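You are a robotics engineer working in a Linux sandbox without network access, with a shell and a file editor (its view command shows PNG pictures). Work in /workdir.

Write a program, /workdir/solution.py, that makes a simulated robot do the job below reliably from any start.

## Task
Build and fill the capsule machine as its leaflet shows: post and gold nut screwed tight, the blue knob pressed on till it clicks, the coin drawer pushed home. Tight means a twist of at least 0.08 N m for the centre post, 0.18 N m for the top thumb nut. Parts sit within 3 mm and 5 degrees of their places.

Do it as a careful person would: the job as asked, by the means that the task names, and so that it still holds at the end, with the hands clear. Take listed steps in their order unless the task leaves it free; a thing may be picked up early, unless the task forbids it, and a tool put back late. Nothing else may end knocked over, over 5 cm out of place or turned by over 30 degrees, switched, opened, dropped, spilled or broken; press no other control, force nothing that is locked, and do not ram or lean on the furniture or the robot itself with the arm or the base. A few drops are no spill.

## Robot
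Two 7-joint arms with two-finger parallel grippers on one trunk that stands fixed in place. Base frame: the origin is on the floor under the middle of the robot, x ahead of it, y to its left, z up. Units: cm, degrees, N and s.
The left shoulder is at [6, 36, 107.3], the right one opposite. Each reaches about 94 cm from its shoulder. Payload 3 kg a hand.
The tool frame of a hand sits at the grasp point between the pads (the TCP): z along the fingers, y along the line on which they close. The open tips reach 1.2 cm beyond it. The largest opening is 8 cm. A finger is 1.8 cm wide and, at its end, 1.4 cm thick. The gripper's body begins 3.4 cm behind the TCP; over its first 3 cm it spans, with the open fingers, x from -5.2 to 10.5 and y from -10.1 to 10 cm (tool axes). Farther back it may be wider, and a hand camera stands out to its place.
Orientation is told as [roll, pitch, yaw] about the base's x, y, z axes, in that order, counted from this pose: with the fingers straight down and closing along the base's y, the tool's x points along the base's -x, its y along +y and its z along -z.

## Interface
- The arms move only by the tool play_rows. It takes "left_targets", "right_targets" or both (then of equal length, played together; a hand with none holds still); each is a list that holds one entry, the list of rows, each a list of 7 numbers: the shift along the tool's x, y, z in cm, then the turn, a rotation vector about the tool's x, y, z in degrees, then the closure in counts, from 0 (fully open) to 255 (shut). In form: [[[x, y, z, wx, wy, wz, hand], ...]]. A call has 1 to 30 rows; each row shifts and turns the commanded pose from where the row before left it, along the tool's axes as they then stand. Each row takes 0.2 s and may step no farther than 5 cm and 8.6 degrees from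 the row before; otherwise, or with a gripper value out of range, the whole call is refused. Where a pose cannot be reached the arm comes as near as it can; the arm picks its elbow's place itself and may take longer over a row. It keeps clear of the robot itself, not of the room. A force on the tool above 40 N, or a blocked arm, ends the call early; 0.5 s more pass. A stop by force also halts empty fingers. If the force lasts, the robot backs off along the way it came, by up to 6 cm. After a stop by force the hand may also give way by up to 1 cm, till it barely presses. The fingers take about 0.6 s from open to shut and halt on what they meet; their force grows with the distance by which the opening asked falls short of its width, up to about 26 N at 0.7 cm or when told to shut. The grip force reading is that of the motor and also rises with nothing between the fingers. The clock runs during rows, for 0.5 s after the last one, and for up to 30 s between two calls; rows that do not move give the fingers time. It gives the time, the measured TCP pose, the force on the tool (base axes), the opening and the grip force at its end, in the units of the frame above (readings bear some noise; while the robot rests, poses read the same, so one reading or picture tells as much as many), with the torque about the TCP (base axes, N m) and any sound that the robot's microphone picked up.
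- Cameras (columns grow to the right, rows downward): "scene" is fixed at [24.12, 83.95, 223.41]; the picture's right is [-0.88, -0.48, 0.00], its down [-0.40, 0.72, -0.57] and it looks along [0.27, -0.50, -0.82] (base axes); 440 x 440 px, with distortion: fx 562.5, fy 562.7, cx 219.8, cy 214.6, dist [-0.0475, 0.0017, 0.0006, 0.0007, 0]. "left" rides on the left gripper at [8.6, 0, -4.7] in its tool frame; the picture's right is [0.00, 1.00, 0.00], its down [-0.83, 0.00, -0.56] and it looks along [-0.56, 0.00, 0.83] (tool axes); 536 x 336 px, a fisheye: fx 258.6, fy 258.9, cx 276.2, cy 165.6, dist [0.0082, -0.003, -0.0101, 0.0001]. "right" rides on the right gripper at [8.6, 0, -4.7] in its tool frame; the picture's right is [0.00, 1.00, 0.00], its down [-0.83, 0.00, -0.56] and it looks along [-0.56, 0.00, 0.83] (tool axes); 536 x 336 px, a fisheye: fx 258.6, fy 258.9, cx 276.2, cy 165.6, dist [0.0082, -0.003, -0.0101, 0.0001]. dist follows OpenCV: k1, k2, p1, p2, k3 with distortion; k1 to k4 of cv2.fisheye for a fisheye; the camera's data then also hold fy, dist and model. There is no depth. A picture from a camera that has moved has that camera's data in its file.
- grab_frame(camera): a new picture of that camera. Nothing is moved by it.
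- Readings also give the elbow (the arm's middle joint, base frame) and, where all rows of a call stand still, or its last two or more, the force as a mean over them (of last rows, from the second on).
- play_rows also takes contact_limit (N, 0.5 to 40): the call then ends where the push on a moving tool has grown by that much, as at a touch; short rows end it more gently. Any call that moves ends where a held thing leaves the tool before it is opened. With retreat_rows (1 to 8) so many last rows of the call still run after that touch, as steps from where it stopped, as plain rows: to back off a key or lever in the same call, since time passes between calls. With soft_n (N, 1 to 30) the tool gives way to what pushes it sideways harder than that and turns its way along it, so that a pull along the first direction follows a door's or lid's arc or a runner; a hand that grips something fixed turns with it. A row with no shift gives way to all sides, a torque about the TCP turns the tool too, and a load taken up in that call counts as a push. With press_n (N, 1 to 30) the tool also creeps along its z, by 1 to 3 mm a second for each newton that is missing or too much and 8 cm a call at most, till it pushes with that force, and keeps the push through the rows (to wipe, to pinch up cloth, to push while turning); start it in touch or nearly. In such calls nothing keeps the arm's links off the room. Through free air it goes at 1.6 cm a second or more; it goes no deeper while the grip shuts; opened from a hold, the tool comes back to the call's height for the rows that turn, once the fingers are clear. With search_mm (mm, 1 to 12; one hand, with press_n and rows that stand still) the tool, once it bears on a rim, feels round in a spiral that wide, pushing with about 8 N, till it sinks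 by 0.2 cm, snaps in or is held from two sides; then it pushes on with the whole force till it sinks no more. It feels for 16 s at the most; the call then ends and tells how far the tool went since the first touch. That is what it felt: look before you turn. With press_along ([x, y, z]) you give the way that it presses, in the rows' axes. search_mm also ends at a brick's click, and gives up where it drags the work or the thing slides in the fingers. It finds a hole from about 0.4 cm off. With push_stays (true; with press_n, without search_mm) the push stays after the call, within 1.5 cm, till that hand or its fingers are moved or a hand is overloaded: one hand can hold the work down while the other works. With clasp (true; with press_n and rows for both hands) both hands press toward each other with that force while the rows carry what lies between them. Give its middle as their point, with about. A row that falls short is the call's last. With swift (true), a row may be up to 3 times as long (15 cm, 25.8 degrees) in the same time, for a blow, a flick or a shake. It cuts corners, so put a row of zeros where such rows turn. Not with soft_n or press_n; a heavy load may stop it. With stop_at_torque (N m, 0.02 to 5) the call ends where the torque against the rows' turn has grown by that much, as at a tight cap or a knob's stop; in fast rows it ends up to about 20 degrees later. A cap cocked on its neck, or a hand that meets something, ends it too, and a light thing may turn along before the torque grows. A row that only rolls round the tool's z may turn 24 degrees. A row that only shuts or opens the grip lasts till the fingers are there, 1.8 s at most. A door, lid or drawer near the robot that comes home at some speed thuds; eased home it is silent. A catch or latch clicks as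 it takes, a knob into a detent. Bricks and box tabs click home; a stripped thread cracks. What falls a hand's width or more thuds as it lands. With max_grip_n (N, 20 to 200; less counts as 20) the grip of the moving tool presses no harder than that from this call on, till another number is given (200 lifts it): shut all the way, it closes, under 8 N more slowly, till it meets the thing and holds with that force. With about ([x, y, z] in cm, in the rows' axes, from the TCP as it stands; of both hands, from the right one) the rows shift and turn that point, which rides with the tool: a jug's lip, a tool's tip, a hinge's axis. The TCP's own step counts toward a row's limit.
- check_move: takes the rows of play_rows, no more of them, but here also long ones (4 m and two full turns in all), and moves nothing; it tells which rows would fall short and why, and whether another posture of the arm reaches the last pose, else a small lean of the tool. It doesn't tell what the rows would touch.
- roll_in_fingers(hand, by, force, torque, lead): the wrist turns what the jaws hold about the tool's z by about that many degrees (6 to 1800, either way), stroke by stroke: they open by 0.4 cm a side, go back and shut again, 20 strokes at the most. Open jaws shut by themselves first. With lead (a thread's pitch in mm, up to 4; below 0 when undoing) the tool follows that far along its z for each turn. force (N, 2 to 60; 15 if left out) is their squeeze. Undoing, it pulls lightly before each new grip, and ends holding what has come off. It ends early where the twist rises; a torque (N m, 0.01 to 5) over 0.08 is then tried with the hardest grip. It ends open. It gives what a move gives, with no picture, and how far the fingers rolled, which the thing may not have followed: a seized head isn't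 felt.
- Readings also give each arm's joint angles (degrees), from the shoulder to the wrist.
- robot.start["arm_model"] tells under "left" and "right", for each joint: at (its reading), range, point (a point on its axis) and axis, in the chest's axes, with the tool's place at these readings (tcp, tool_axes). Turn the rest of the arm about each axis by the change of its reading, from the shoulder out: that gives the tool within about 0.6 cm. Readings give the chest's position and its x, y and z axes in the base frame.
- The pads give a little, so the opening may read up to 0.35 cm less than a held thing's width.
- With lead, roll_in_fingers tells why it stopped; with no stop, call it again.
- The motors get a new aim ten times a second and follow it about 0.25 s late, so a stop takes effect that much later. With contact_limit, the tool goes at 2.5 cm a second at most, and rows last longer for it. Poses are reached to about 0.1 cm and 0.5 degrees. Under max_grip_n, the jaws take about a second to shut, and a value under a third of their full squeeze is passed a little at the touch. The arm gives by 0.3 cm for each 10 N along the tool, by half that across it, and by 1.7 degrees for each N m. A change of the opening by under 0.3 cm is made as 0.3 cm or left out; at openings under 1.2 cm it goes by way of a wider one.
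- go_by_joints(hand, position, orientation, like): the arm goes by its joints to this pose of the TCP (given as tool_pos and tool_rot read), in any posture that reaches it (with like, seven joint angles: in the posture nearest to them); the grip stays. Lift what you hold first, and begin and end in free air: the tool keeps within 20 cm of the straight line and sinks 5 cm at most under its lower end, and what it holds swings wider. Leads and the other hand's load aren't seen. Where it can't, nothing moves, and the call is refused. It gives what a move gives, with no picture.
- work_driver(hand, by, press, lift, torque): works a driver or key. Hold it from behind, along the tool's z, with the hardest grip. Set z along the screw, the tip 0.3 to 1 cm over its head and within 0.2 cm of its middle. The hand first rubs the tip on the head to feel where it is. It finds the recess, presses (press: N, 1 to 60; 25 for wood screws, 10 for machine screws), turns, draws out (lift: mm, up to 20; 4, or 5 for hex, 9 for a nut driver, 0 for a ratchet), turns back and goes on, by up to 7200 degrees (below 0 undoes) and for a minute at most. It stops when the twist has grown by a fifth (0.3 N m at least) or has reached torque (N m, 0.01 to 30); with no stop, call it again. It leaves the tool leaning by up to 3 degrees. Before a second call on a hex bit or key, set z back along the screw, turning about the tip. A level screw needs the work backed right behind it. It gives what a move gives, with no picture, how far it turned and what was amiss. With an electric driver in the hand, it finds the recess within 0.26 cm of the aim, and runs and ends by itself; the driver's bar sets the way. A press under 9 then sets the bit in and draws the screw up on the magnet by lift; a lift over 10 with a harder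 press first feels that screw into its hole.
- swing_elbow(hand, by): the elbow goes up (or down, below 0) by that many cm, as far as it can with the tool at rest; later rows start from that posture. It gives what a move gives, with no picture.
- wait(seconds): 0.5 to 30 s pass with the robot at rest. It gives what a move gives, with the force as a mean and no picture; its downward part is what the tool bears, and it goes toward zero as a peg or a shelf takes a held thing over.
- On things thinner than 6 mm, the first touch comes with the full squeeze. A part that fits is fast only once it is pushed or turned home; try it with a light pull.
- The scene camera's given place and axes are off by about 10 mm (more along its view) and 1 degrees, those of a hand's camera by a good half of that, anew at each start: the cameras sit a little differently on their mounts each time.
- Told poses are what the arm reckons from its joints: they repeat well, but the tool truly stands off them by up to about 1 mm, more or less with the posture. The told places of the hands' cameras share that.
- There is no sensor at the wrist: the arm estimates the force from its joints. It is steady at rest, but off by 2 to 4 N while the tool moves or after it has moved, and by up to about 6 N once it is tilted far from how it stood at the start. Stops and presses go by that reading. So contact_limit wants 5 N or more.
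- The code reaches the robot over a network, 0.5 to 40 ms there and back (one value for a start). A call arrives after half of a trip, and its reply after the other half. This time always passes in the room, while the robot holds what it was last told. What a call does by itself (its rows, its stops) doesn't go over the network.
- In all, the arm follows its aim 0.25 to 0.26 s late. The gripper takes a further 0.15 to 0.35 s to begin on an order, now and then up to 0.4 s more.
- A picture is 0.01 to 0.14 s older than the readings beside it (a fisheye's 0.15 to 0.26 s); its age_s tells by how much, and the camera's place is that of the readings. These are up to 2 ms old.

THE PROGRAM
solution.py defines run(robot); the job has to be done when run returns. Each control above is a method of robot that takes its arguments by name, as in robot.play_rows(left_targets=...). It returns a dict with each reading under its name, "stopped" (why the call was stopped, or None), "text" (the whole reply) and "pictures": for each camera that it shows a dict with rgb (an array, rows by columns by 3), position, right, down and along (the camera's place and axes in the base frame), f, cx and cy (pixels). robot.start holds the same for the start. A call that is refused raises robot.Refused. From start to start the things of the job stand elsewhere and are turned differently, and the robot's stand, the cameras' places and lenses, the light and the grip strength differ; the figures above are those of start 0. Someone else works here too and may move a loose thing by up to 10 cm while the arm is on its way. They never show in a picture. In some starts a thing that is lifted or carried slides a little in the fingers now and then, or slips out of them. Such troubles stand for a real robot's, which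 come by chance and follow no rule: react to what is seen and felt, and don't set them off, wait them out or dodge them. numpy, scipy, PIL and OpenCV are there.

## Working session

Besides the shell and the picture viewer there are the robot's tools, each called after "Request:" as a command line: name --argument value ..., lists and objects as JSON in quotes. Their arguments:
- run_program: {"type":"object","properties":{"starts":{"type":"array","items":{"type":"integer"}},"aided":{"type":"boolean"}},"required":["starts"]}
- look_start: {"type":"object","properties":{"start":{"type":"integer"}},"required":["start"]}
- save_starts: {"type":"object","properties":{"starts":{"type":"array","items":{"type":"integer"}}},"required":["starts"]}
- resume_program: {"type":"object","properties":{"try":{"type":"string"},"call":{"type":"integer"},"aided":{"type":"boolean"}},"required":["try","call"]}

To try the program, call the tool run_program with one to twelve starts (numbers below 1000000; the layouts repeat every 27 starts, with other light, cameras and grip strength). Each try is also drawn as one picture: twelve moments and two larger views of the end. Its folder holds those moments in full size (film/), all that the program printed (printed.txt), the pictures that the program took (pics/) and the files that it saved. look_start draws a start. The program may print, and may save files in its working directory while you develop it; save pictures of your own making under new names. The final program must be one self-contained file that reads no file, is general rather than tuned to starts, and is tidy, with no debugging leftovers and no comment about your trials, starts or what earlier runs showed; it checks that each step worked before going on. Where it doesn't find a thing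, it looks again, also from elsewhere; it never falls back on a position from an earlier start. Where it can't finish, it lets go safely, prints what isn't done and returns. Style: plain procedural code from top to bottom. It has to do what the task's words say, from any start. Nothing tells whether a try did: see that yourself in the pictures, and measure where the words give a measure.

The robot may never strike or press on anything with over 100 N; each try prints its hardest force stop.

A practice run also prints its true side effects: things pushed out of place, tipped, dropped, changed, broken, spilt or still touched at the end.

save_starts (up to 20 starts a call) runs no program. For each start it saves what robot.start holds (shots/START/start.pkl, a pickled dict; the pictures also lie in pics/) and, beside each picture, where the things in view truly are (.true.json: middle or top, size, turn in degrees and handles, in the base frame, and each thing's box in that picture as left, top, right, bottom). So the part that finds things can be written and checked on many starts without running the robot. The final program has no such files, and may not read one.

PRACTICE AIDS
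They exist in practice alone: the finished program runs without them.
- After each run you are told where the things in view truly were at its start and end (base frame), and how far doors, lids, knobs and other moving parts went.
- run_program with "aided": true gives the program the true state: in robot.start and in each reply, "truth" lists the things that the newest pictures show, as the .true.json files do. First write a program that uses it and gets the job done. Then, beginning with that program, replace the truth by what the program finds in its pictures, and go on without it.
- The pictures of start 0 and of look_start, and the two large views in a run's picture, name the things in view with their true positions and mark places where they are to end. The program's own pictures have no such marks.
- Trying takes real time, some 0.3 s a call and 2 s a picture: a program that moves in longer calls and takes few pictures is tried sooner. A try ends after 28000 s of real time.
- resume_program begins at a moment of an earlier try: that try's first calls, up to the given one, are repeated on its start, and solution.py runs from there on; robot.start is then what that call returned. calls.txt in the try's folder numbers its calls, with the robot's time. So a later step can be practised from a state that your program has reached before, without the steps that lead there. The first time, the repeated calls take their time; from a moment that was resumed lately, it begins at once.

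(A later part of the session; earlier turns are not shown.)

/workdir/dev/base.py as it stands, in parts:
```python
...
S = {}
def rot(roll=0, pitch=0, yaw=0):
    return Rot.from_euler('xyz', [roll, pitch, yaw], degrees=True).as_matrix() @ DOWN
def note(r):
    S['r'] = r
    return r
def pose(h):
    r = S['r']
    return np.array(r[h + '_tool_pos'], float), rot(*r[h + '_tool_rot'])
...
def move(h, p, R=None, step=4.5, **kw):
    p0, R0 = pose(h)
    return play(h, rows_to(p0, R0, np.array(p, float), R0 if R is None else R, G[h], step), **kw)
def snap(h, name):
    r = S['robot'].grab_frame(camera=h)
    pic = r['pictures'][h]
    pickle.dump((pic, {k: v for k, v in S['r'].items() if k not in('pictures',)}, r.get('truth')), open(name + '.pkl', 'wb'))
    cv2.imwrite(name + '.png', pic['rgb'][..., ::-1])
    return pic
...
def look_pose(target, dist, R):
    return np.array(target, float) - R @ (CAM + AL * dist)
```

```bash
cd /workdir; ls -R runs/002_start0; cat runs/002_start0/calls.txt; python3 -c "
import cv2
a=cv2.imread('runs/002_start0/a1.png'); cv2.imwrite('pics/m.png',cv2.resize(a,None,fx=3,fy=3,interpolation=cv2.INTER_CUBIC))"
```

```text
runs/002_start0:
a0.pkl
a0.png
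a1.pkl
a1.png
calls.txt
film
film.png
pics
printed.txt
solution.py

runs/002_start0/film:
00_0s.png
01_0s.png
02_0s.png
03_3s.png
04_3s.png
05_3s.png
06_3s.png
07_3s.png
08_3s.png
09_3s.png
10_3s.png
11_3s.png

runs/002_start0/pics:
000_left.json
000_left.png
000_right.json
000_right.png
000_scene.json
000_scene.png
002_left.json
002_left.png
004_left.json
004_left.png
005_scene.json
005_scene.png
1 1.9 s play_rows
2 1.9 s grab_frame
3 3.3 s play_rows
4 3.3 s grab_frame
5 3.4 s grab_frame
```

View /workdir/pics/m.png

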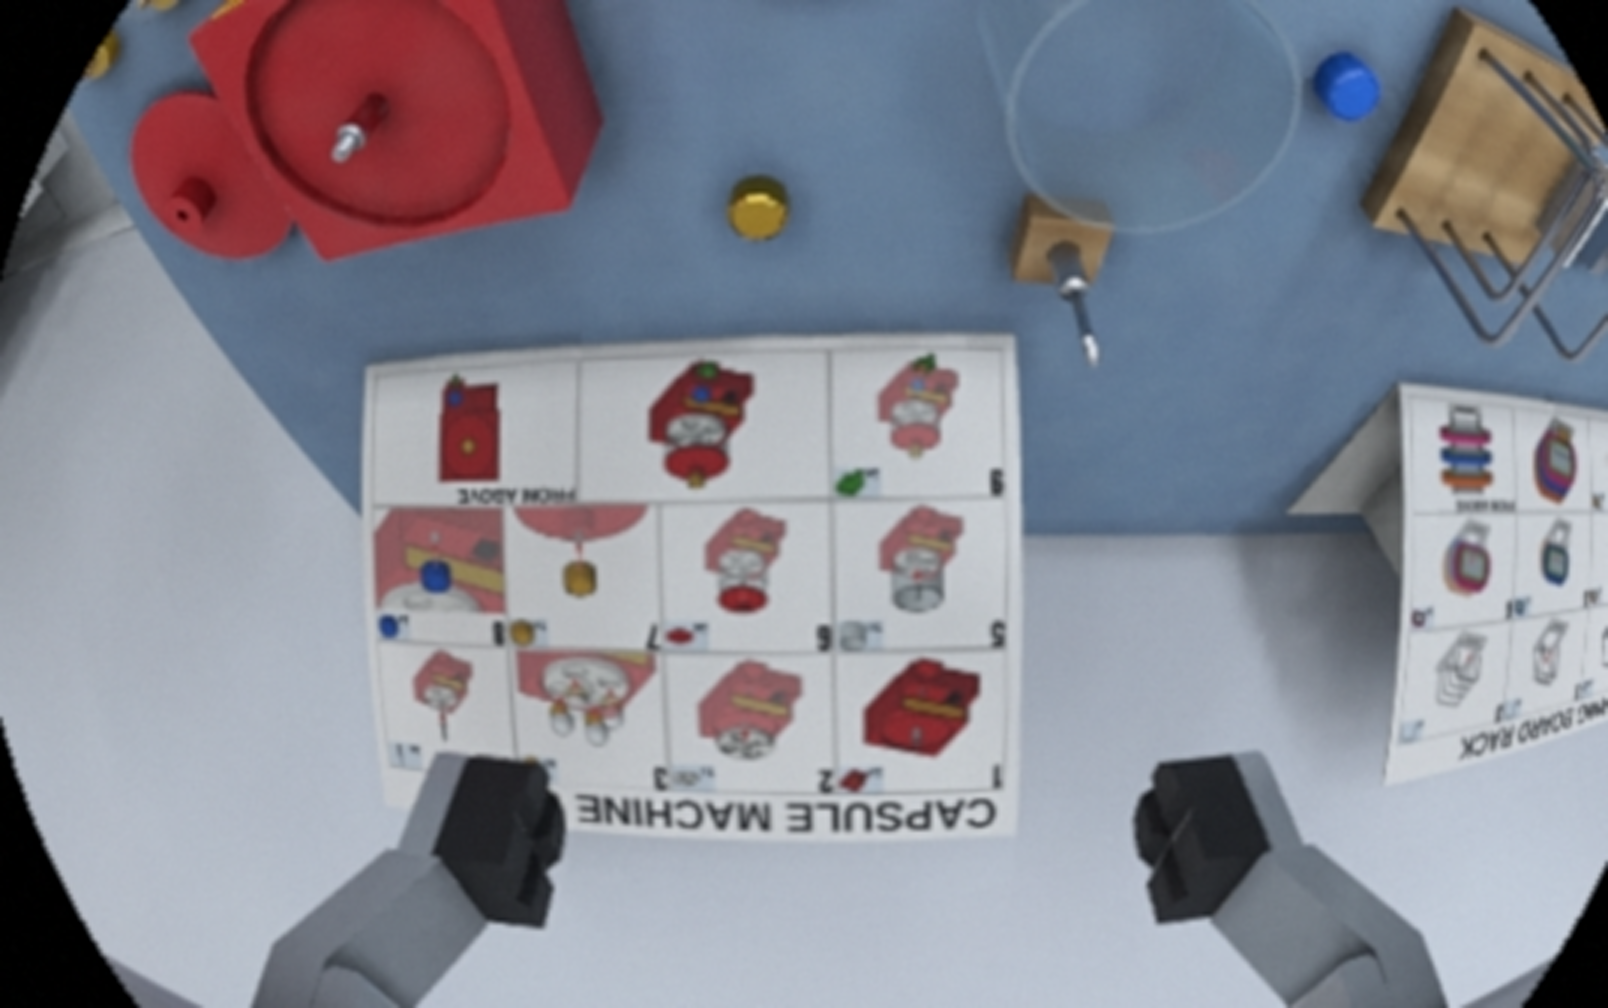

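View /workdir/runs/002_start0/film.png

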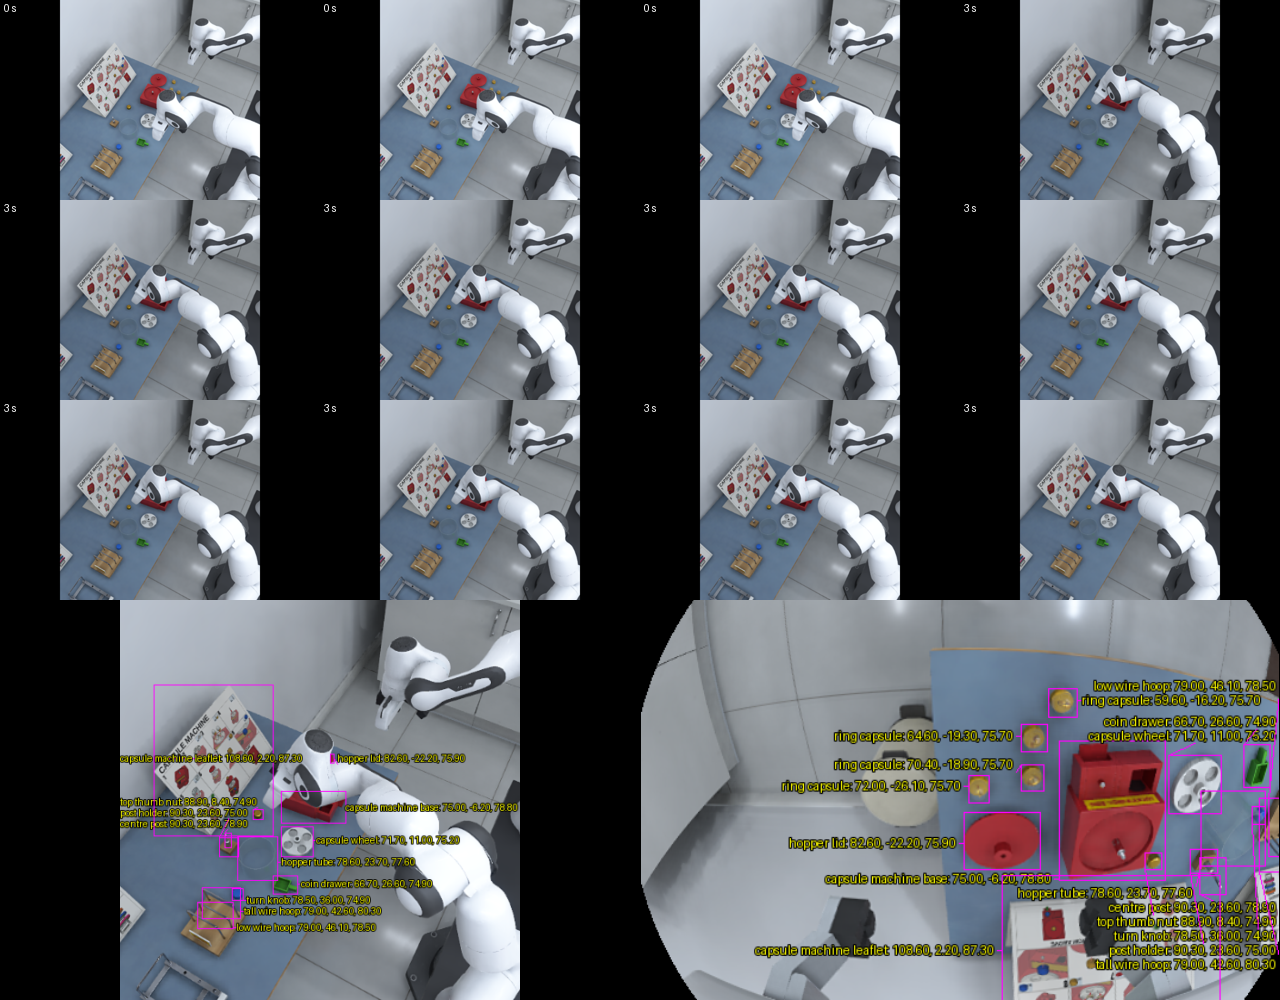

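```bash
cd /workdir; cat > dev/e1.py <<'EOF'
def run(robot):
    S['robot'] = robot; note(robot.start)
    move('left', [50, 40, 110])
    h='right'
    move(h, [70, -10, 108], rot(0, -15, 0))
    for i,(p,a) in enumerate([([88,-8,100],(0,-35,0)),([93,-6,101],(0,-45,10)),([92,2,101],(0,-45,15)),([92,-4,94],(0,-40,10)),([89,4,96],(0,-40,20))]):
        r = move(h, p, rot(*a)); print(r['stopped'], pose(h)[0], r[h+'_tool_rot'])
        snap(h, 'l%d'%i)
    move(h, [70, -10, 108], rot(0, 0, 0))
    for i,(t,d,a) in enumerate([([78,-6,82],20,(0,20,0)),([68,-6,80],18,(0,20,0)),([66,-6,78],20,(0,0,0)),([66,-6,77],20,(0,-25,0)),([68,-22,76],16,(0,0,0)),([82,-22,76],16,(0,0,0)),([75,-6,80],22,(0,0,80))]):
        R=rot(*a)
        p=look_pose(t,d,R)
        move(h,[*pose(h)[0][:2],100]); move(h,[p[0],p[1],100],R)
        r = move(h, p, R); print(r['stopped'], p, pose(h)[0], r[h+'_tool_rot'])
        snap(h, 'b%d'%i)
    move(h,[*pose(h)[0][:2],100]); move(h,[55,-35,105],rot())
    h='left'
    for i,(t,d,a) in enumerate([([71.7,11,75],17,(0,20,0)),([71.7,11,75],16,(0,0,0)),([66.7,26.6,75],15,(0,0,0)),([78.6,23.7,78],22,(0,0,0)),([88.9,8.4,75],15,(0,0,0)),([90.3,23.6,80],18,(0,0,0))]):
        R=rot(*a)
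        p=look_pose(t,d,R)
        move(h,[*pose(h)[0][:2],100]); move(h,[p[0],p[1],100],R)
        r = move(h, p, R); print(r['stopped'], p, pose(h)[0], r[h+'_tool_rot'])
        snap(h, 'c%d'%i)
    move(h,[*pose(h)[0][:2],100])
EOF
cat dev/base.py dev/e1.py > solution.py
cat > dev/mont.py <<'EOF'
import sys,cv2,numpy as np
# usage: mont.py scale cols flip files...
s=float(sys.argv[1]); c=int(sys.argv[2]); fl=int(sys.argv[3])
ims=[cv2.imread(f) for f in sys.argv[4:]]
if fl: ims=[i[::-1,::-1] for i in ims]
ims=[cv2.resize(i,None,fx=s,fy=s,interpolation=cv2.INTER_CUBIC) for i in ims]
H=max(i.shape[0] for i in ims);W=max(i.shape[1] for i in ims)
ims=[cv2.copyMakeBorder(i,0,H-i.shape[0],0,W-i.shape[1],cv2.BORDER_CONSTANT) for i in ims]
for i,f in zip(ims,sys.argv[4:]): cv2.putText(i,f.split('/')[-1],(5,15),0,0.5,(0,255,255),1)
while len(ims)%c: ims.append(ims[0]*0)
cv2.imwrite('/workdir/pics/m.png',np.vstack([np.hstack(ims[i:i+c]) for i in range(0,len(ims),c)]))
EOF
```

```text
(no output)
```

Request:
run_program --starts '[0]' --aided true

```text
start 0: the program ran to its end; ended at 66 s after 68 calls; force stops 0; side effects: none; picture: runs/003_start0/film.png
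truly, at the start (base frame, cm): capsule machine base middle [75.0, -6.2, 78.8], turned -84.0 degrees; capsule wheel middle [71.7, 11.0, 75.2], turned -80.0 degrees; ring capsule middle [70.4, -18.9, 75.7], turned 118.0 degrees; ring capsule middle [72.0, -26.1, 75.7], turned -157.0 degrees; ring capsule middle [59.6, -16.2, 75.7], turned 82.0 degrees; ring capsule middle [64.6, -19.3, 75.7], turned 154.0 degrees; hopper tube middle [78.6, 23.7, 77.6], turned -91.0 degrees; hopper lid middle [82.6, -22.2, 75.9], turned -96.0 degrees; coin drawer middle [66.7, 26.6, 74.9], turned -80.0 degrees; centre post middle [90.3, 23.6, 78.9], turned -92.0 degrees; top thumb nut middle [88.9, 8.4, 74.9], turned -67.0 degrees; turn knob middle [78.5, 36.0, 74.9], turned -74.0 degrees; tall wire hoop middle [79.0, 42.6, 80.3], turned 0.0 degrees; low wire hoop middle [79.0, 46.1, 78.5], turned 0.0 degrees; tall wire hoop middle [79.0, 50.2, 80.3], turned 0.0 degrees
truly, at the end (base frame, cm): capsule machine base middle [75.0, -6.2, 78.8], turned -84.0 degrees; capsule wheel middle [71.7, 11.0, 75.2], turned -80.0 degrees; ring capsule middle [70.4, -18.9, 75.7], turned 118.0 degrees; ring capsule middle [72.0, -26.1, 75.7], turned -157.0 degrees; ring capsule middle [59.6, -16.2, 75.7], turned 82.0 degrees; ring capsule middle [64.6, -19.3, 75.7], turned 154.0 degrees; hopper tube middle [78.6, 23.7, 77.6], turned -91.0 degrees; hopper lid middle [82.6, -22.2, 75.9], turned -96.0 degrees; coin drawer middle [66.7, 26.6, 74.9], turned -80.0 degrees; centre post middle [90.3, 23.6, 78.9], turned -92.0 degrees; top thumb nut middle [88.9, 8.4, 74.9], turned -67.0 degrees; turn knob middle [78.5, 36.0, 74.9], turned -74.0 degrees; post holder middle [90.3, 23.6, 75.0], turned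 -92.0 degrees; tall wire hoop middle [79.0, 42.6, 80.3], turned 0.0 degrees; capsule machine leaflet middle [108.6, 2.2, 87.3], turned -88.0 degrees; low wire hoop middle [79.0, 46.1, 78.5], turned 0.0 degrees
None [ 88.01  -7.88 100.08] [0.0, -35.1, 0.3]
None [ 93.01  -5.99 101.03] [0.0, -45.2, 10.2]
None [ 92.54  -2.94 100.98] [0.1, -45.1, 11.7]
None [91.99 -3.99 94.02] [-0.1, -40.1, 10.2]
None [88.76  3.97 96.02] [-0.1, -40.0, 19.8]
None [79.54583188 -6.         94.0244579 ] [75.63 -7.73 99.89] [0.1, 11.8, 0.1]
None [70.03863488 -6.         90.08621925] [70.02 -5.99 90.03] [-0.1, 20.2, 0.0]
None [63.34  -6.    89.828] [63.34 -5.97 89.85] [0.3, 0.2, 0.2]
None [58.59049249 -6.         86.59564393] [58.63 -5.93 86.56] [0.2, -25.1, 0.2]
None [ 67.592  -22.      84.5224] [ 67.69 -22.04  84.51] [0.0, -0.1, -0.2]
None [ 81.592  -22.      84.5224] [ 81.61 -22.05  84.38] [0.1, 0.0, 0.2]
None [74.342568   -9.72848215 93.4808    ] [74.38 -9.7  93.56] [-0.1, -0.1, 79.7]
None [73.98503638 11.         84.11709993] [74.09 10.89 84.2 ] [-0.2, 20.4, 0.3]
None [71.292  11.     83.5224] [71.24 11.   83.56] [0.1, 0.1, -0.1]
None [66.855 26.6   82.696] [66.9  26.66 82.69] [0.0, 0.0, 0.4]
None [74.814  23.7    91.4808] [74.88 23.73 91.44] [-0.1, -0.3, 0.0]
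None [89.055  8.4   82.696] [82.85 14.91 99.13] [0.0, -0.2, 0.0]
None [88.766  23.6    90.1752] [83.14 15.77 98.97] [-0.1, -0.3, 0.0]
```

```bash
cd /workdir/runs/003_start0; python3 ../../dev/mont.py 1.8 2 1 l1.png l2.png l3.png l4.png
```

```text
(no output)
```

View /workdir/pics/m.png

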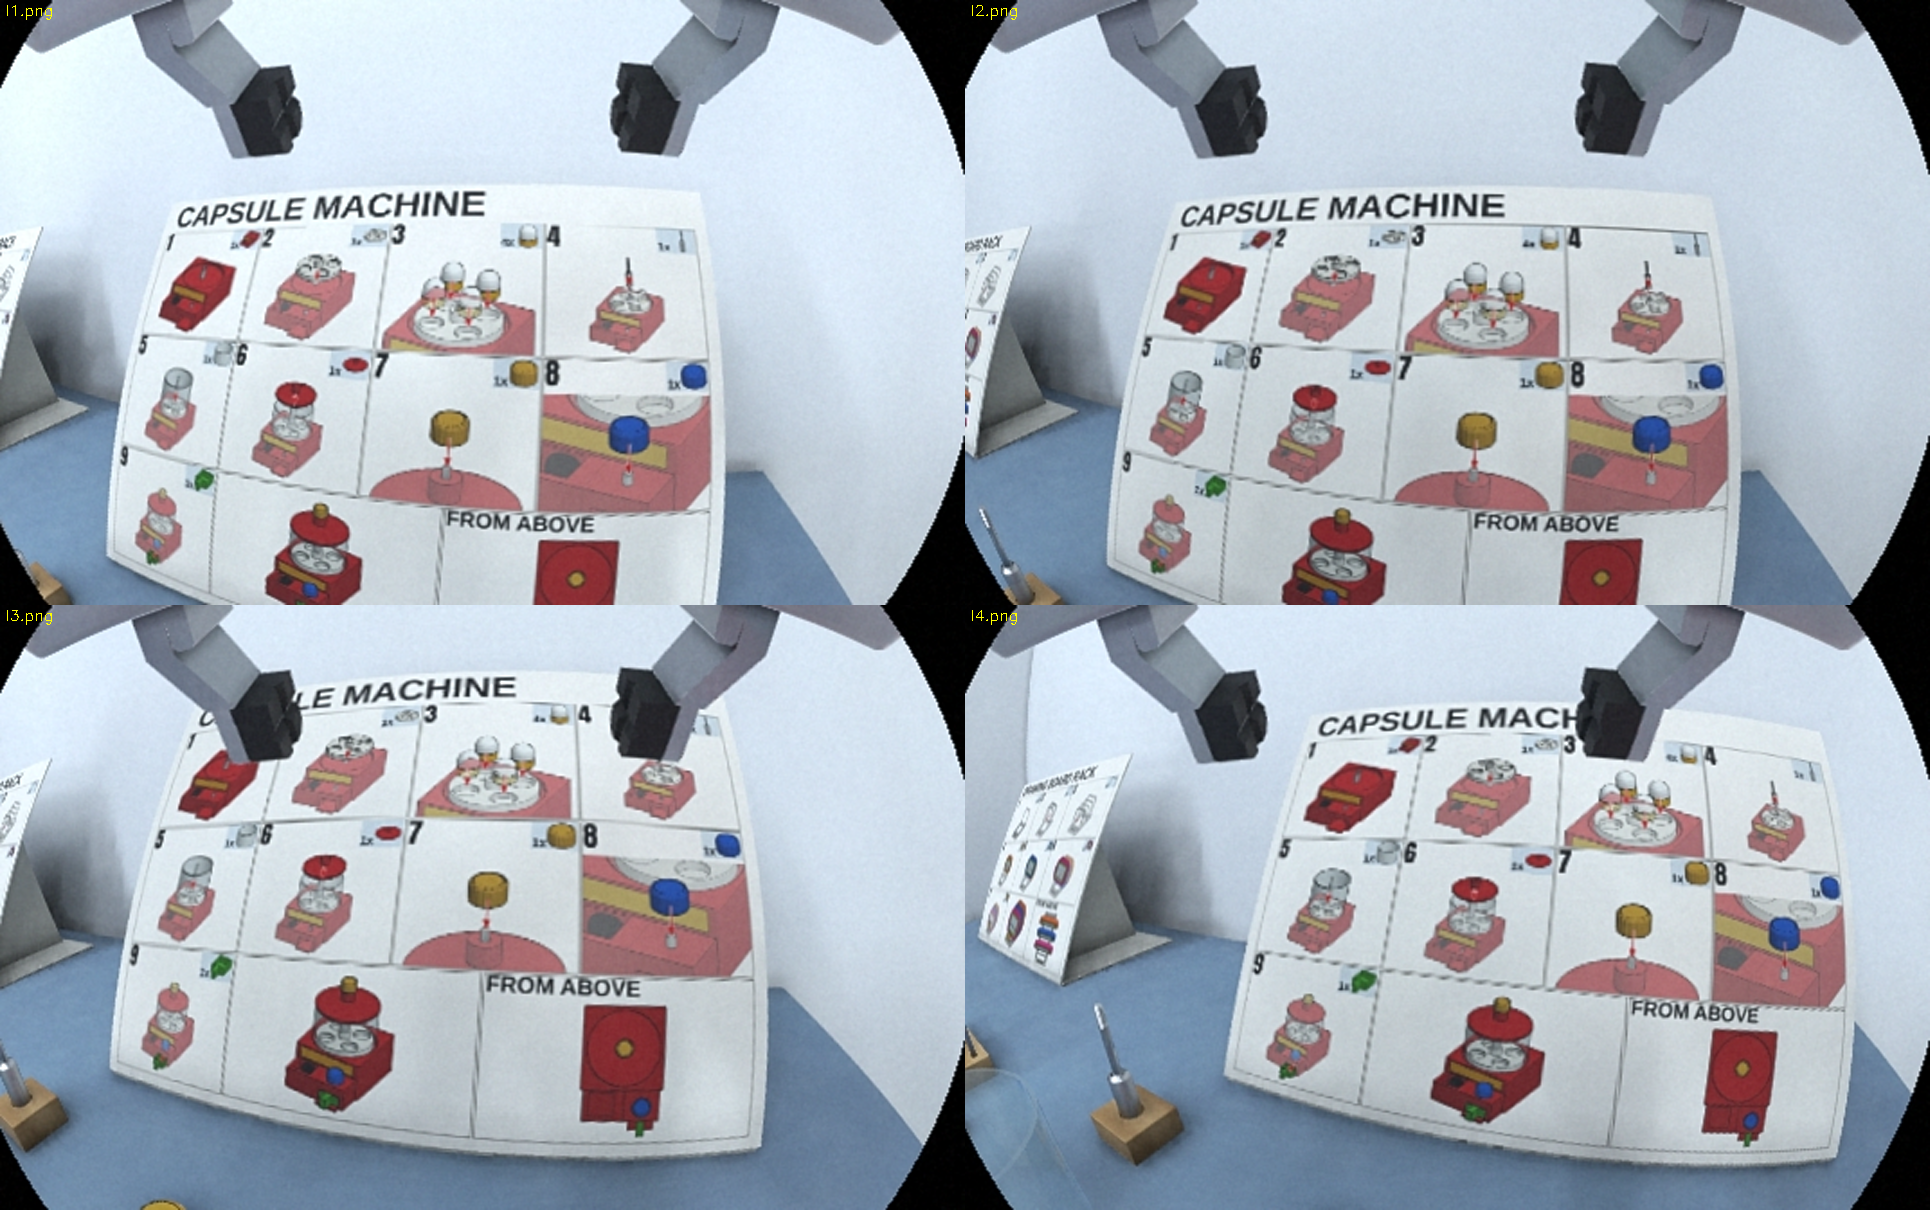

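```bash
cd /workdir/runs/003_start0; python3 -c "
import cv2,numpy as np
a=cv2.imread('l3.png')[::-1,::-1]; b=cv2.imread('l1.png')[::-1,::-1]
z=lambda i,s:cv2.resize(i,None,fx=s,fy=s,interpolation=cv2.INTER_LANCZOS4)
cv2.imwrite('../../pics/z1.png',np.vstack([z(b[120:280,70:410],5),z(a[170:310,70:410],5)]))
"; python3 ../../dev/mont.py 1.8 2 1 b0.png b1.png b2.png b3.png b4.png b5.png
```

```text
(no output)
```

View /workdir/pics/z1.png

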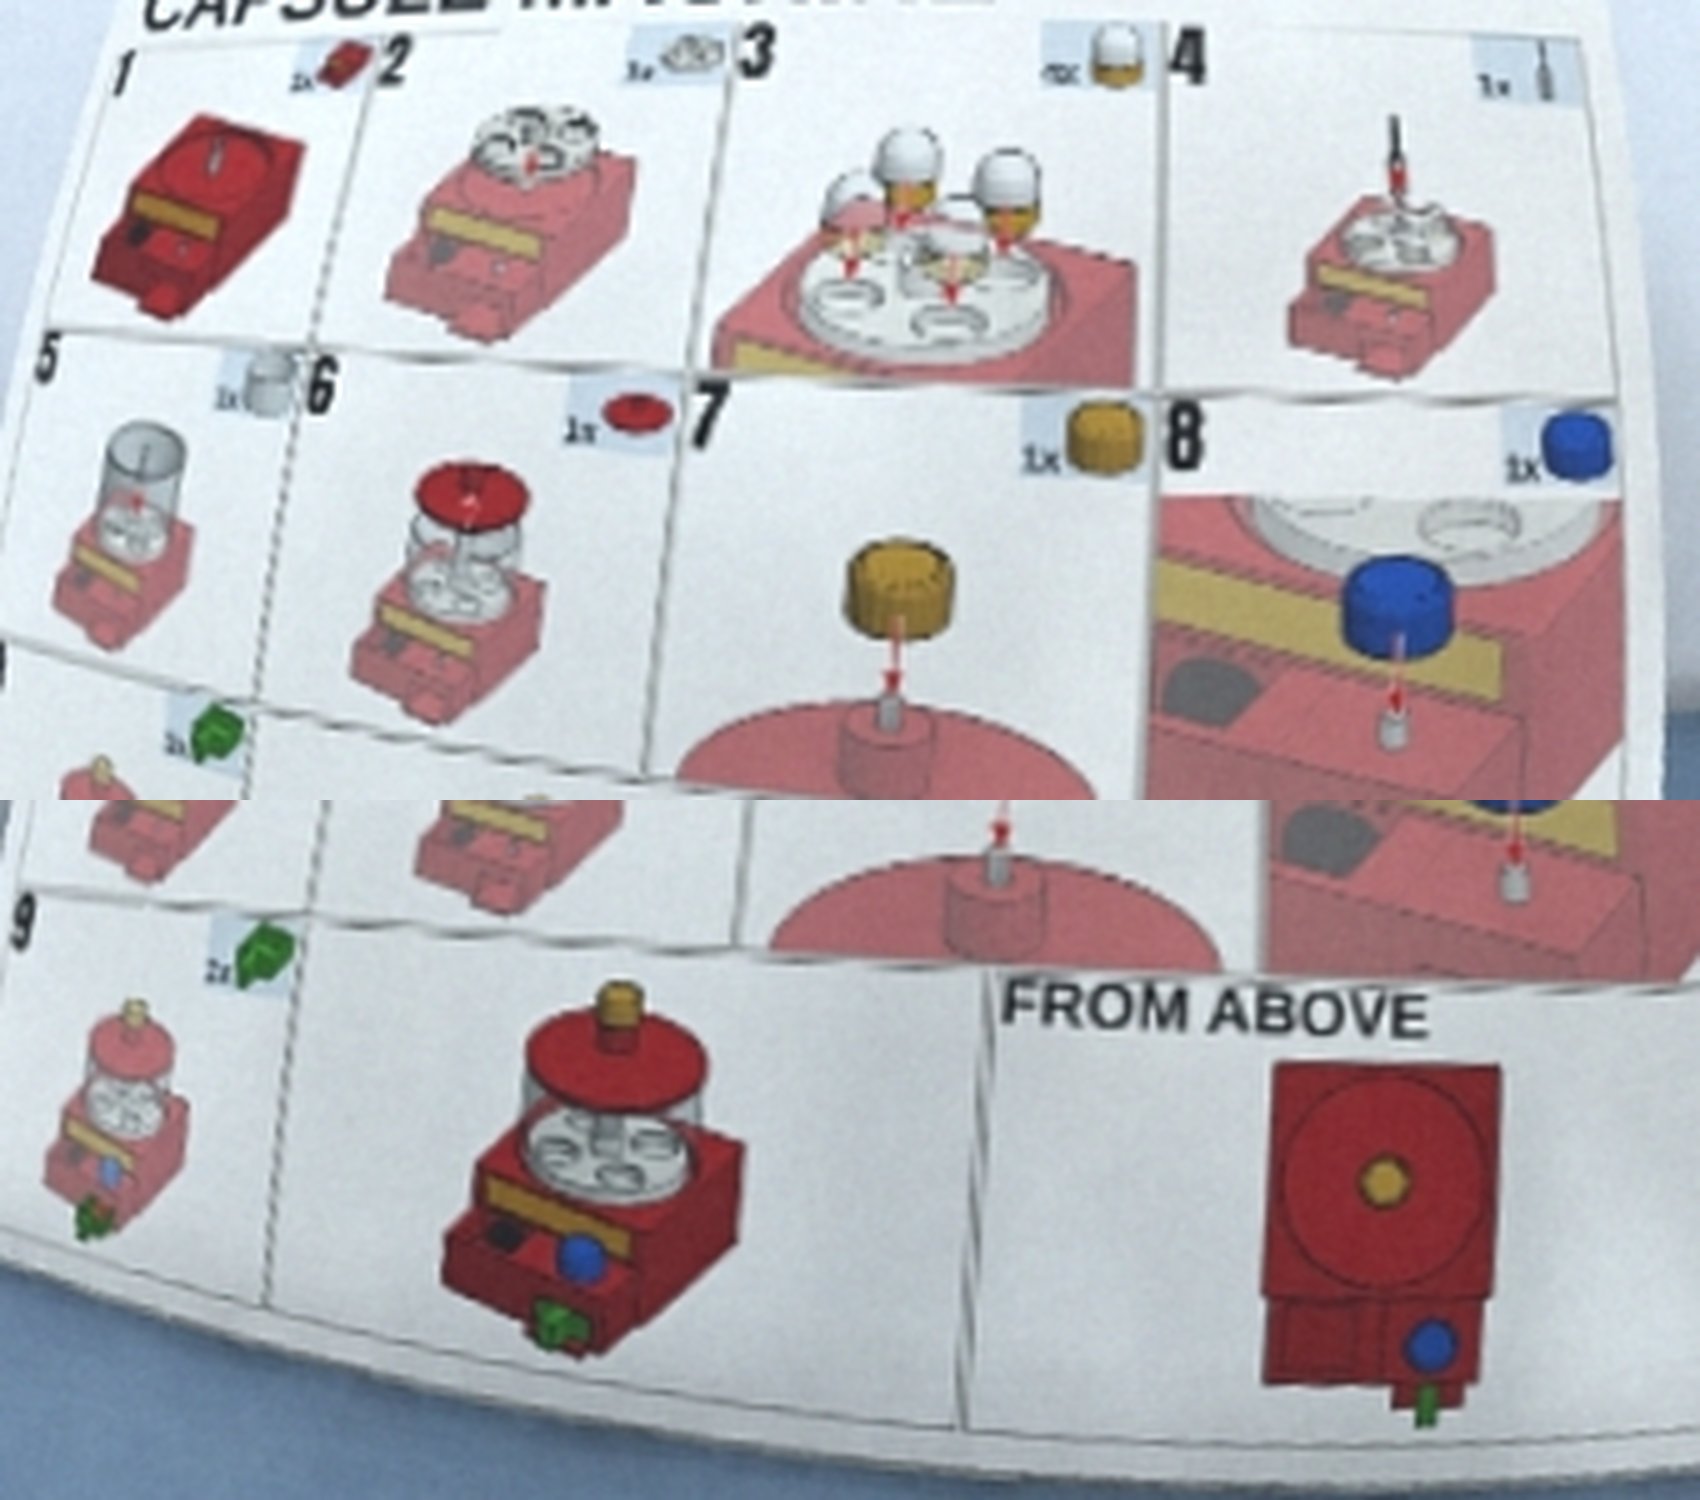

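View /workdir/pics/m.png

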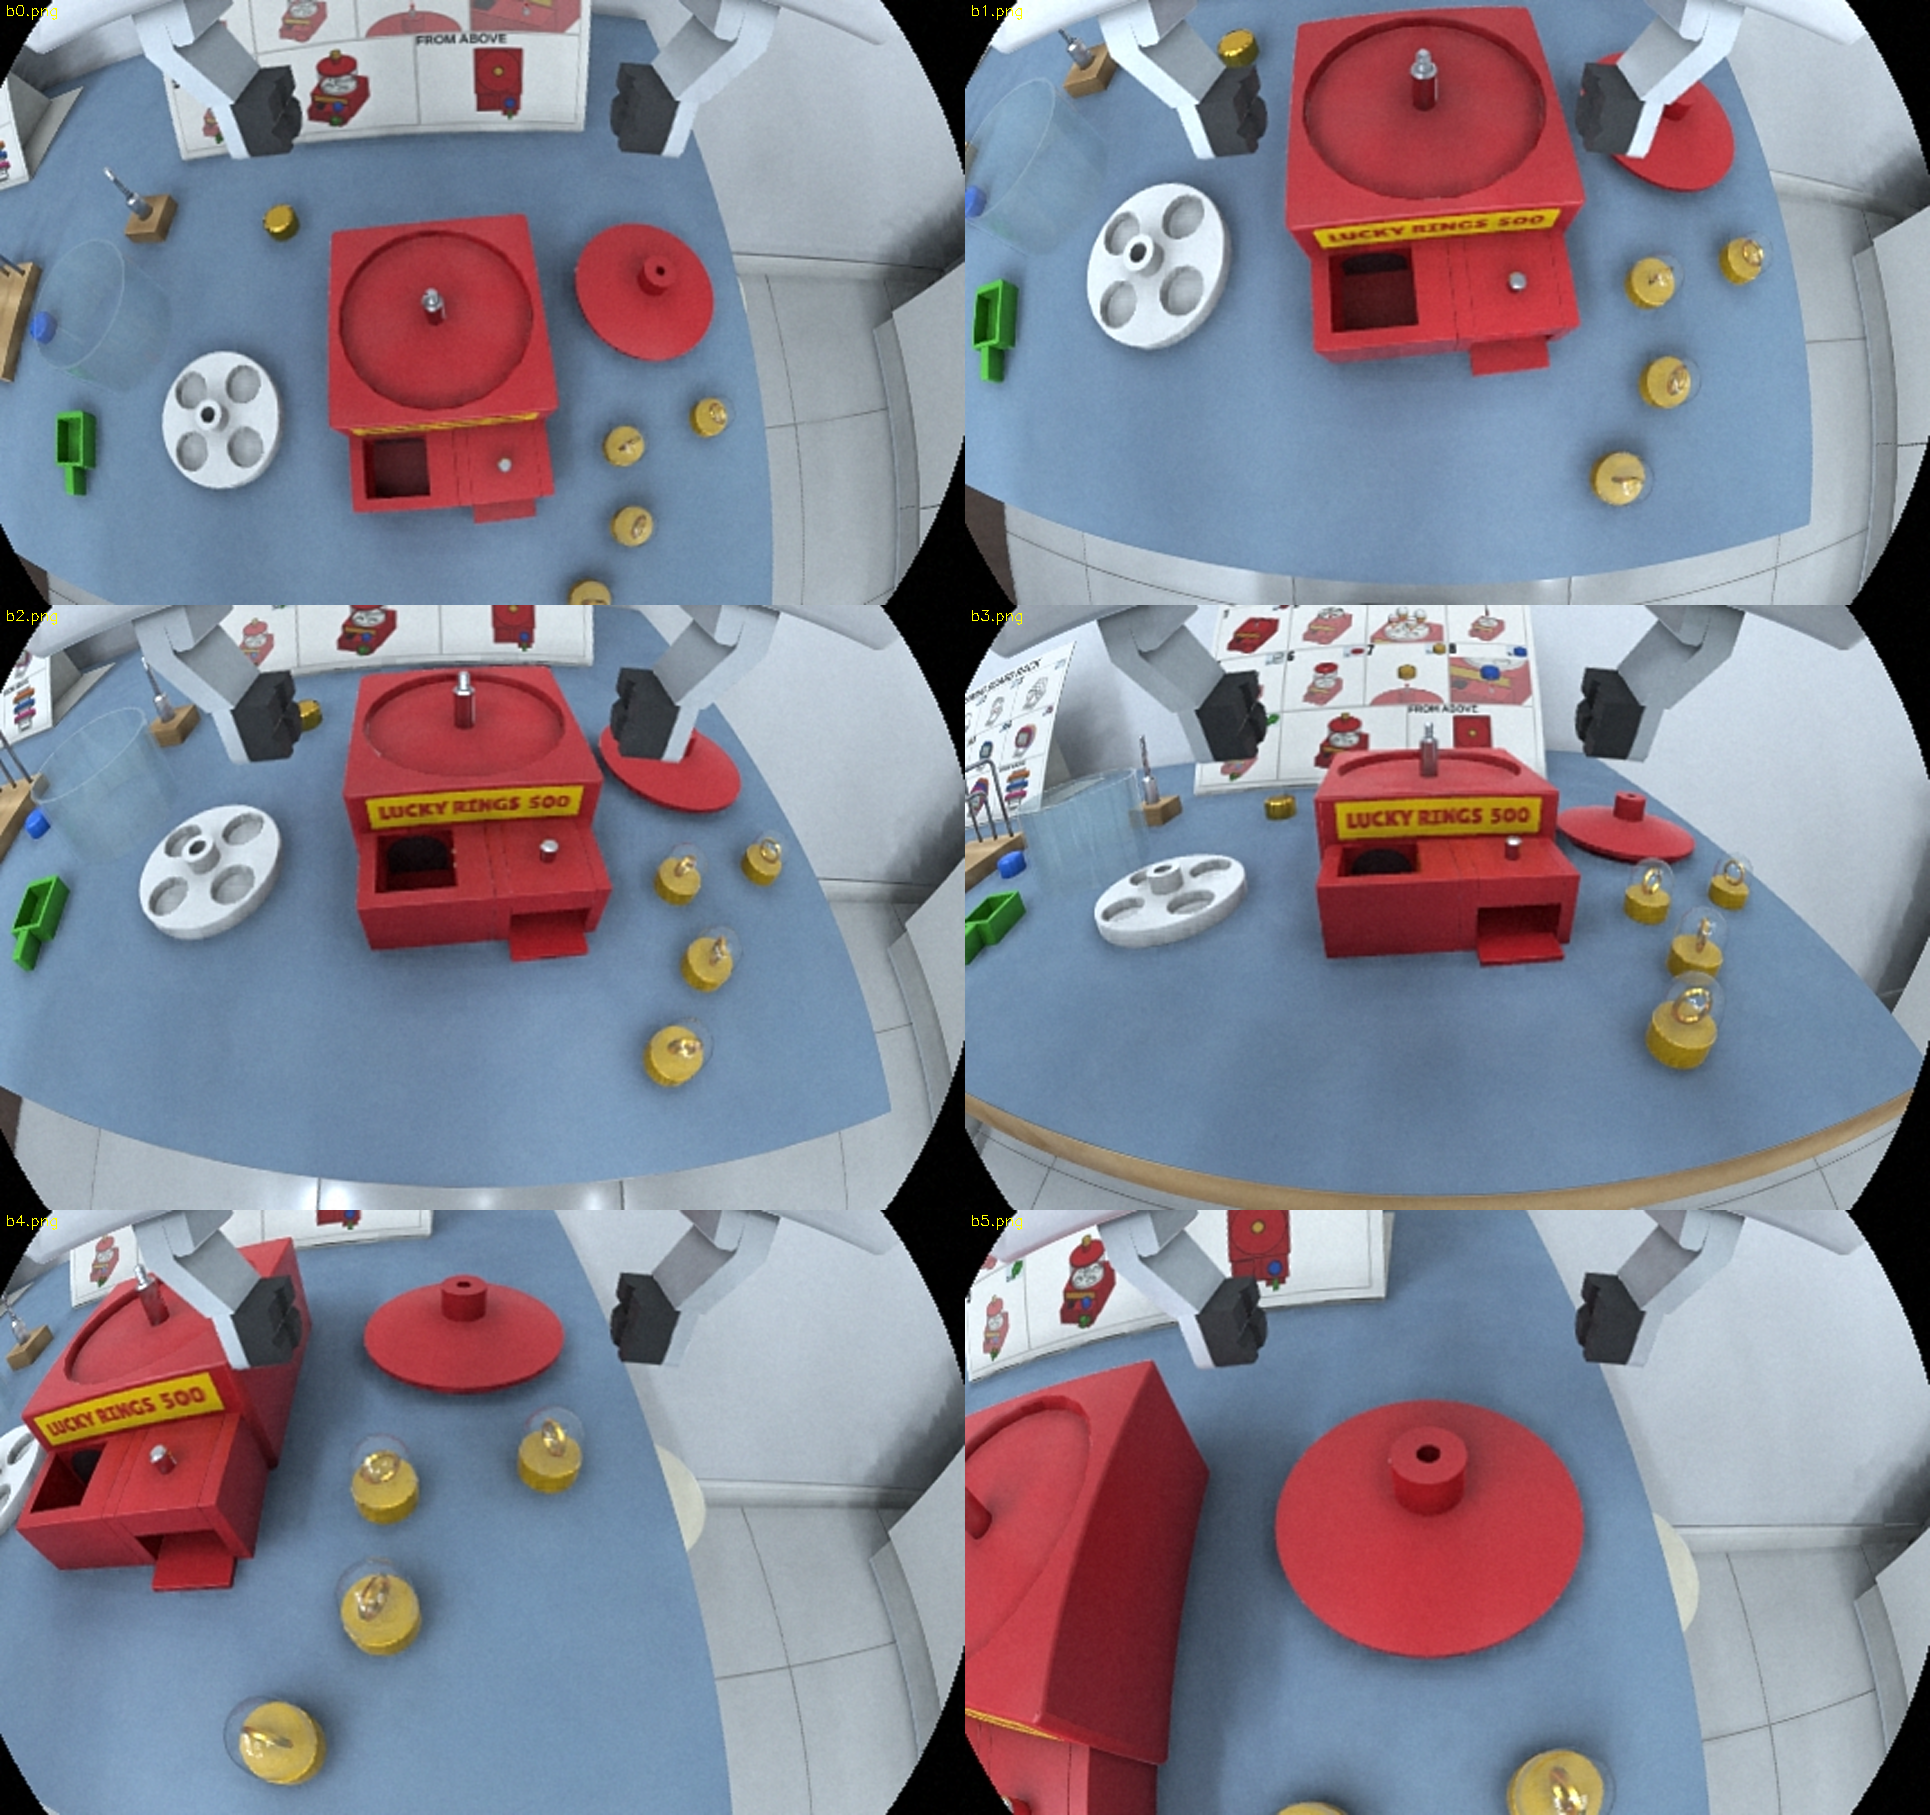

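```bash
cd /workdir/runs/003_start0; python3 ../../dev/mont.py 1.8 2 1 c0.png c1.png c2.png c3.png c4.png b6.png; cd /workdir; python3 -c "
import cv2,numpy as np, json
from collections import defaultdict
D=defaultdict(list)
for i in range(14):
    seen={}
    for c in ['scene','left','right']:
        for t in json.load(open(f'shots/{i}/pics/000_{c}.true.json'))['things']:
            seen[(t['name'],tuple(t['centre']))]=t
    for k,t in seen.items(): D[t['name']].append(t['centre']+[t['yaw']]+t['size'])
for k,v in D.items():
    v=np.array(v); print(k,len(v),v.min(0),v.max(0))
import pickle
for i in range(14):
    d=pickle.load(open(f'shots/{i}/start.pkl','rb'))
    print(i,d['left_tool_pos'],d['right_tool_pos'],d['chest position'],d['chest axes'][0],d['left_tool_rot'],[ (c,d['pictures'][c]['rgb'].shape,d['pictures'][c]['f']) for c in d['pictures']])
"
```

```text
capsule machine base 14 [ 72.2  -6.4  78.8 -99.   13.4  19.7   9.6] [ 77.9  -4.7  78.8 -82.   13.4  19.7   9.6]
capsule wheel 14 [ 64.8   9.3  75.2 -93.   10.6  10.6   2.5] [ 71.7  13.7  75.2 -52.   10.6  10.6   2.5]
ring capsule 56 [  57.8  -27.5   75.7 -178.     2.8    2.8    3.5] [ 75.4  -7.2  75.7 176.    2.8   2.8   3.5]
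hopper tube 14 [  78.6   19.1   77.6 -112.    11.6   11.6    7.2] [ 85.1  25.1  77.6 -66.   11.6  11.6   7.2]
hopper lid 14 [  79.8  -24.4   75.9 -103.    12.    12.     3.9] [ 88.9 -20.4  75.9 -80.   12.   12.    3.9]
coin drawer 14 [  60.3   21.1   74.9 -113.     4.1    7.4    1.9] [ 71.2  27.3  74.9 -78.    4.1   7.4   1.9]
centre post 14 [  77.    23.6   78.9 -123.     1.6    1.6    8.9] [ 91.1  36.6  78.9 -61.    1.6   1.6   8.9]
top thumb nut 14 [  80.6    5.9   74.9 -120.     3.     3.     1.8] [ 89.5  12.6  74.9 -65.    3.    3.    1.8]
turn knob 14 [  58.5   22.1   74.9 -119.     3.2    3.2    1.8] [ 78.5  37.4  74.9 -60.    3.2   3.2   1.8]
tall wire hoop 24 [79.  42.6 80.3  0.  11.6  0.6 11.5] [79.  50.2 80.3  0.  11.6  0.6 11.5]
low wire hoop 11 [79.  46.1 78.5  0.  11.6  0.6  8.1] [79.  46.1 78.5  0.  11.6  0.6  8.1]
post holder 6 [  77.    33.3   75.  -123.     4.4    4.4    2. ] [ 85.1  36.   75.  -61.    4.4   4.4   2. ]
hoop block 3 [ 79.   48.   75.  -90.   14.   13.5   2. ] [ 79.   48.   75.  -90.   14.   13.5   2. ]
0 [51.88, 25.77, 106.69] [58.64, -27.13, 105.19] [0.02, 0.01, 107.3] [1.0, 0.0, 0.0] [0.0, 0.0, 0.0] [('scene', (440, 440, 3), 562.5), ('right', (336, 536, 3), 258.6), ('left', (336, 536, 3), 258.6)]
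1 [51.41, 26.33, 109.3] [50.49, -13.9, 110.54] [0.0, 0.02, 107.3] [1.0, 0.0, 0.0] [-0.1, 0.0, 0.2] [('scene', (440, 440, 3), 448.6), ('right', (336, 536, 3), 258.6), ('left', (336, 536, 3), 258.6)]
2 [50.14, 25.57, 101.61] [47.63, -21.69, 103.76] [0.02, -0.02, 107.3] [1.0, 0.0, 0.0] [0.0, 0.0, -0.1] [('scene', (440, 440, 3), 419.8), ('right', (336, 536, 3), 258.6), ('left', (336, 536, 3), 258.6)]
3 [58.93, 32.31, 100.64] [57.75, -25.5, 100.7] [-0.0, 0.01, 107.32] [1.0, 0.0, 0.0] [0.0, 0.0, 0.0] [('scene', (440, 440, 3), 562.5), ('right', (336, 536, 3), 258.6), ('left', (336, 536, 3), 258.6)]
4 [49.23, 30.72, 102.46] [60.45, -14.75, 102.01] [-0.02, -0.01, 107.29] [1.0, 0.0, 0.0] [0.0, 0.0, 0.0] [('scene', (440, 440, 3), 501.0), ('right', (336, 536, 3), 258.6), ('left', (336, 536, 3), 258.6)]
5 [55.31, 30.61, 107.77] [59.14, -27.33, 106.59] [-0.0, 0.0, 107.29] [1.0, 0.0, 0.0] [-0.1, -0.1, 0.1] [('scene', (440, 440, 3), 562.5), ('right', (336, 536, 3), 258.6), ('left', (336, 536, 3), 258.6)]
6 [48.17, 27.44, 104.98] [63.23, -28.27, 103.34] [0.01, 0.0, 107.3] [1.0, 0.0, 0.0] [-0.1, 0.1, 0.1] [('scene', (440, 440, 3), 562.5), ('right', (336, 536, 3), 258.6), ('left', (336, 536, 3), 258.6)]
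7 [54.83, 22.34, 102.71] [46.78, -22.8, 106.51] [0.02, -0.01, 107.32] [1.0, -0.0004, 0.0] [0.0, 0.0, -0.1] [('scene', (440, 440, 3), 400.9), ('right', (336, 536, 3), 258.6), ('left', (336, 536, 3), 258.6)]
8 [49.47, 21.19, 104.4] [47.61, -19.44, 101.95] [0.02, -0.0, 107.29] [1.0, 0.0, 0.0] [0.0, 0.0, 0.1] [('scene', (440, 440, 3), 429.3), ('right', (336, 536, 3), 258.6), ('left', (336, 536, 3), 258.6)]
9 [50.03, 25.27, 102.18] [63.82, -25.76, 108.19] [0.0, 0.01, 107.31] [1.0, 0.0, 0.0] [0.0, 0.0, -0.2] [('scene', (440, 440, 3), 480.3), ('right', (336, 536, 3), 258.6), ('left', (336, 536, 3), 258.6)]
10 [48.37, 21.97, 106.1] [49.02, -15.38, 107.21] [0.02, -0.0, 107.31] [1.0, 0.0, 0.0] [0.0, 0.0, 0.1] [('scene', (440, 440, 3), 422.4), ('right', (336, 536, 3), 258.6), ('left', (336, 536, 3), 258.6)]
11 [62.28, 31.33, 103.58] [55.75, -14.7, 106.91] [-0.01, -0.0, 107.3] [1.0, -0.0004, 0.0] [0.0, 0.0, 0.0] [('scene', (440, 440, 3), 515.4), ('right', (336, 536, 3), 258.6), ('left', (336, 536, 3), 258.6)]
12 [47.27, 25.66, 105.21] [50.98, -17.25, 106.31] [0.01, 0.01, 107.31] [1.0, 0.0, 0.0] [0.0, -0.1, -0.1] [('scene', (440, 440, 3), 424.5), ('right', (336, 536, 3), 258.6), ('left', (336, 536, 3), 258.6)]
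13 [54.38, 32.22, 107.19] [46.89, -21.12, 108.81] [-0.01, 0.0, 107.31] [1.0, -0.0004, 0.0] [-0.1, 0.0, 0.1] [('scene', (440, 440, 3), 441.9), ('right', (336, 536, 3), 258.6), ('left', (336, 536, 3), 258.6)]
```

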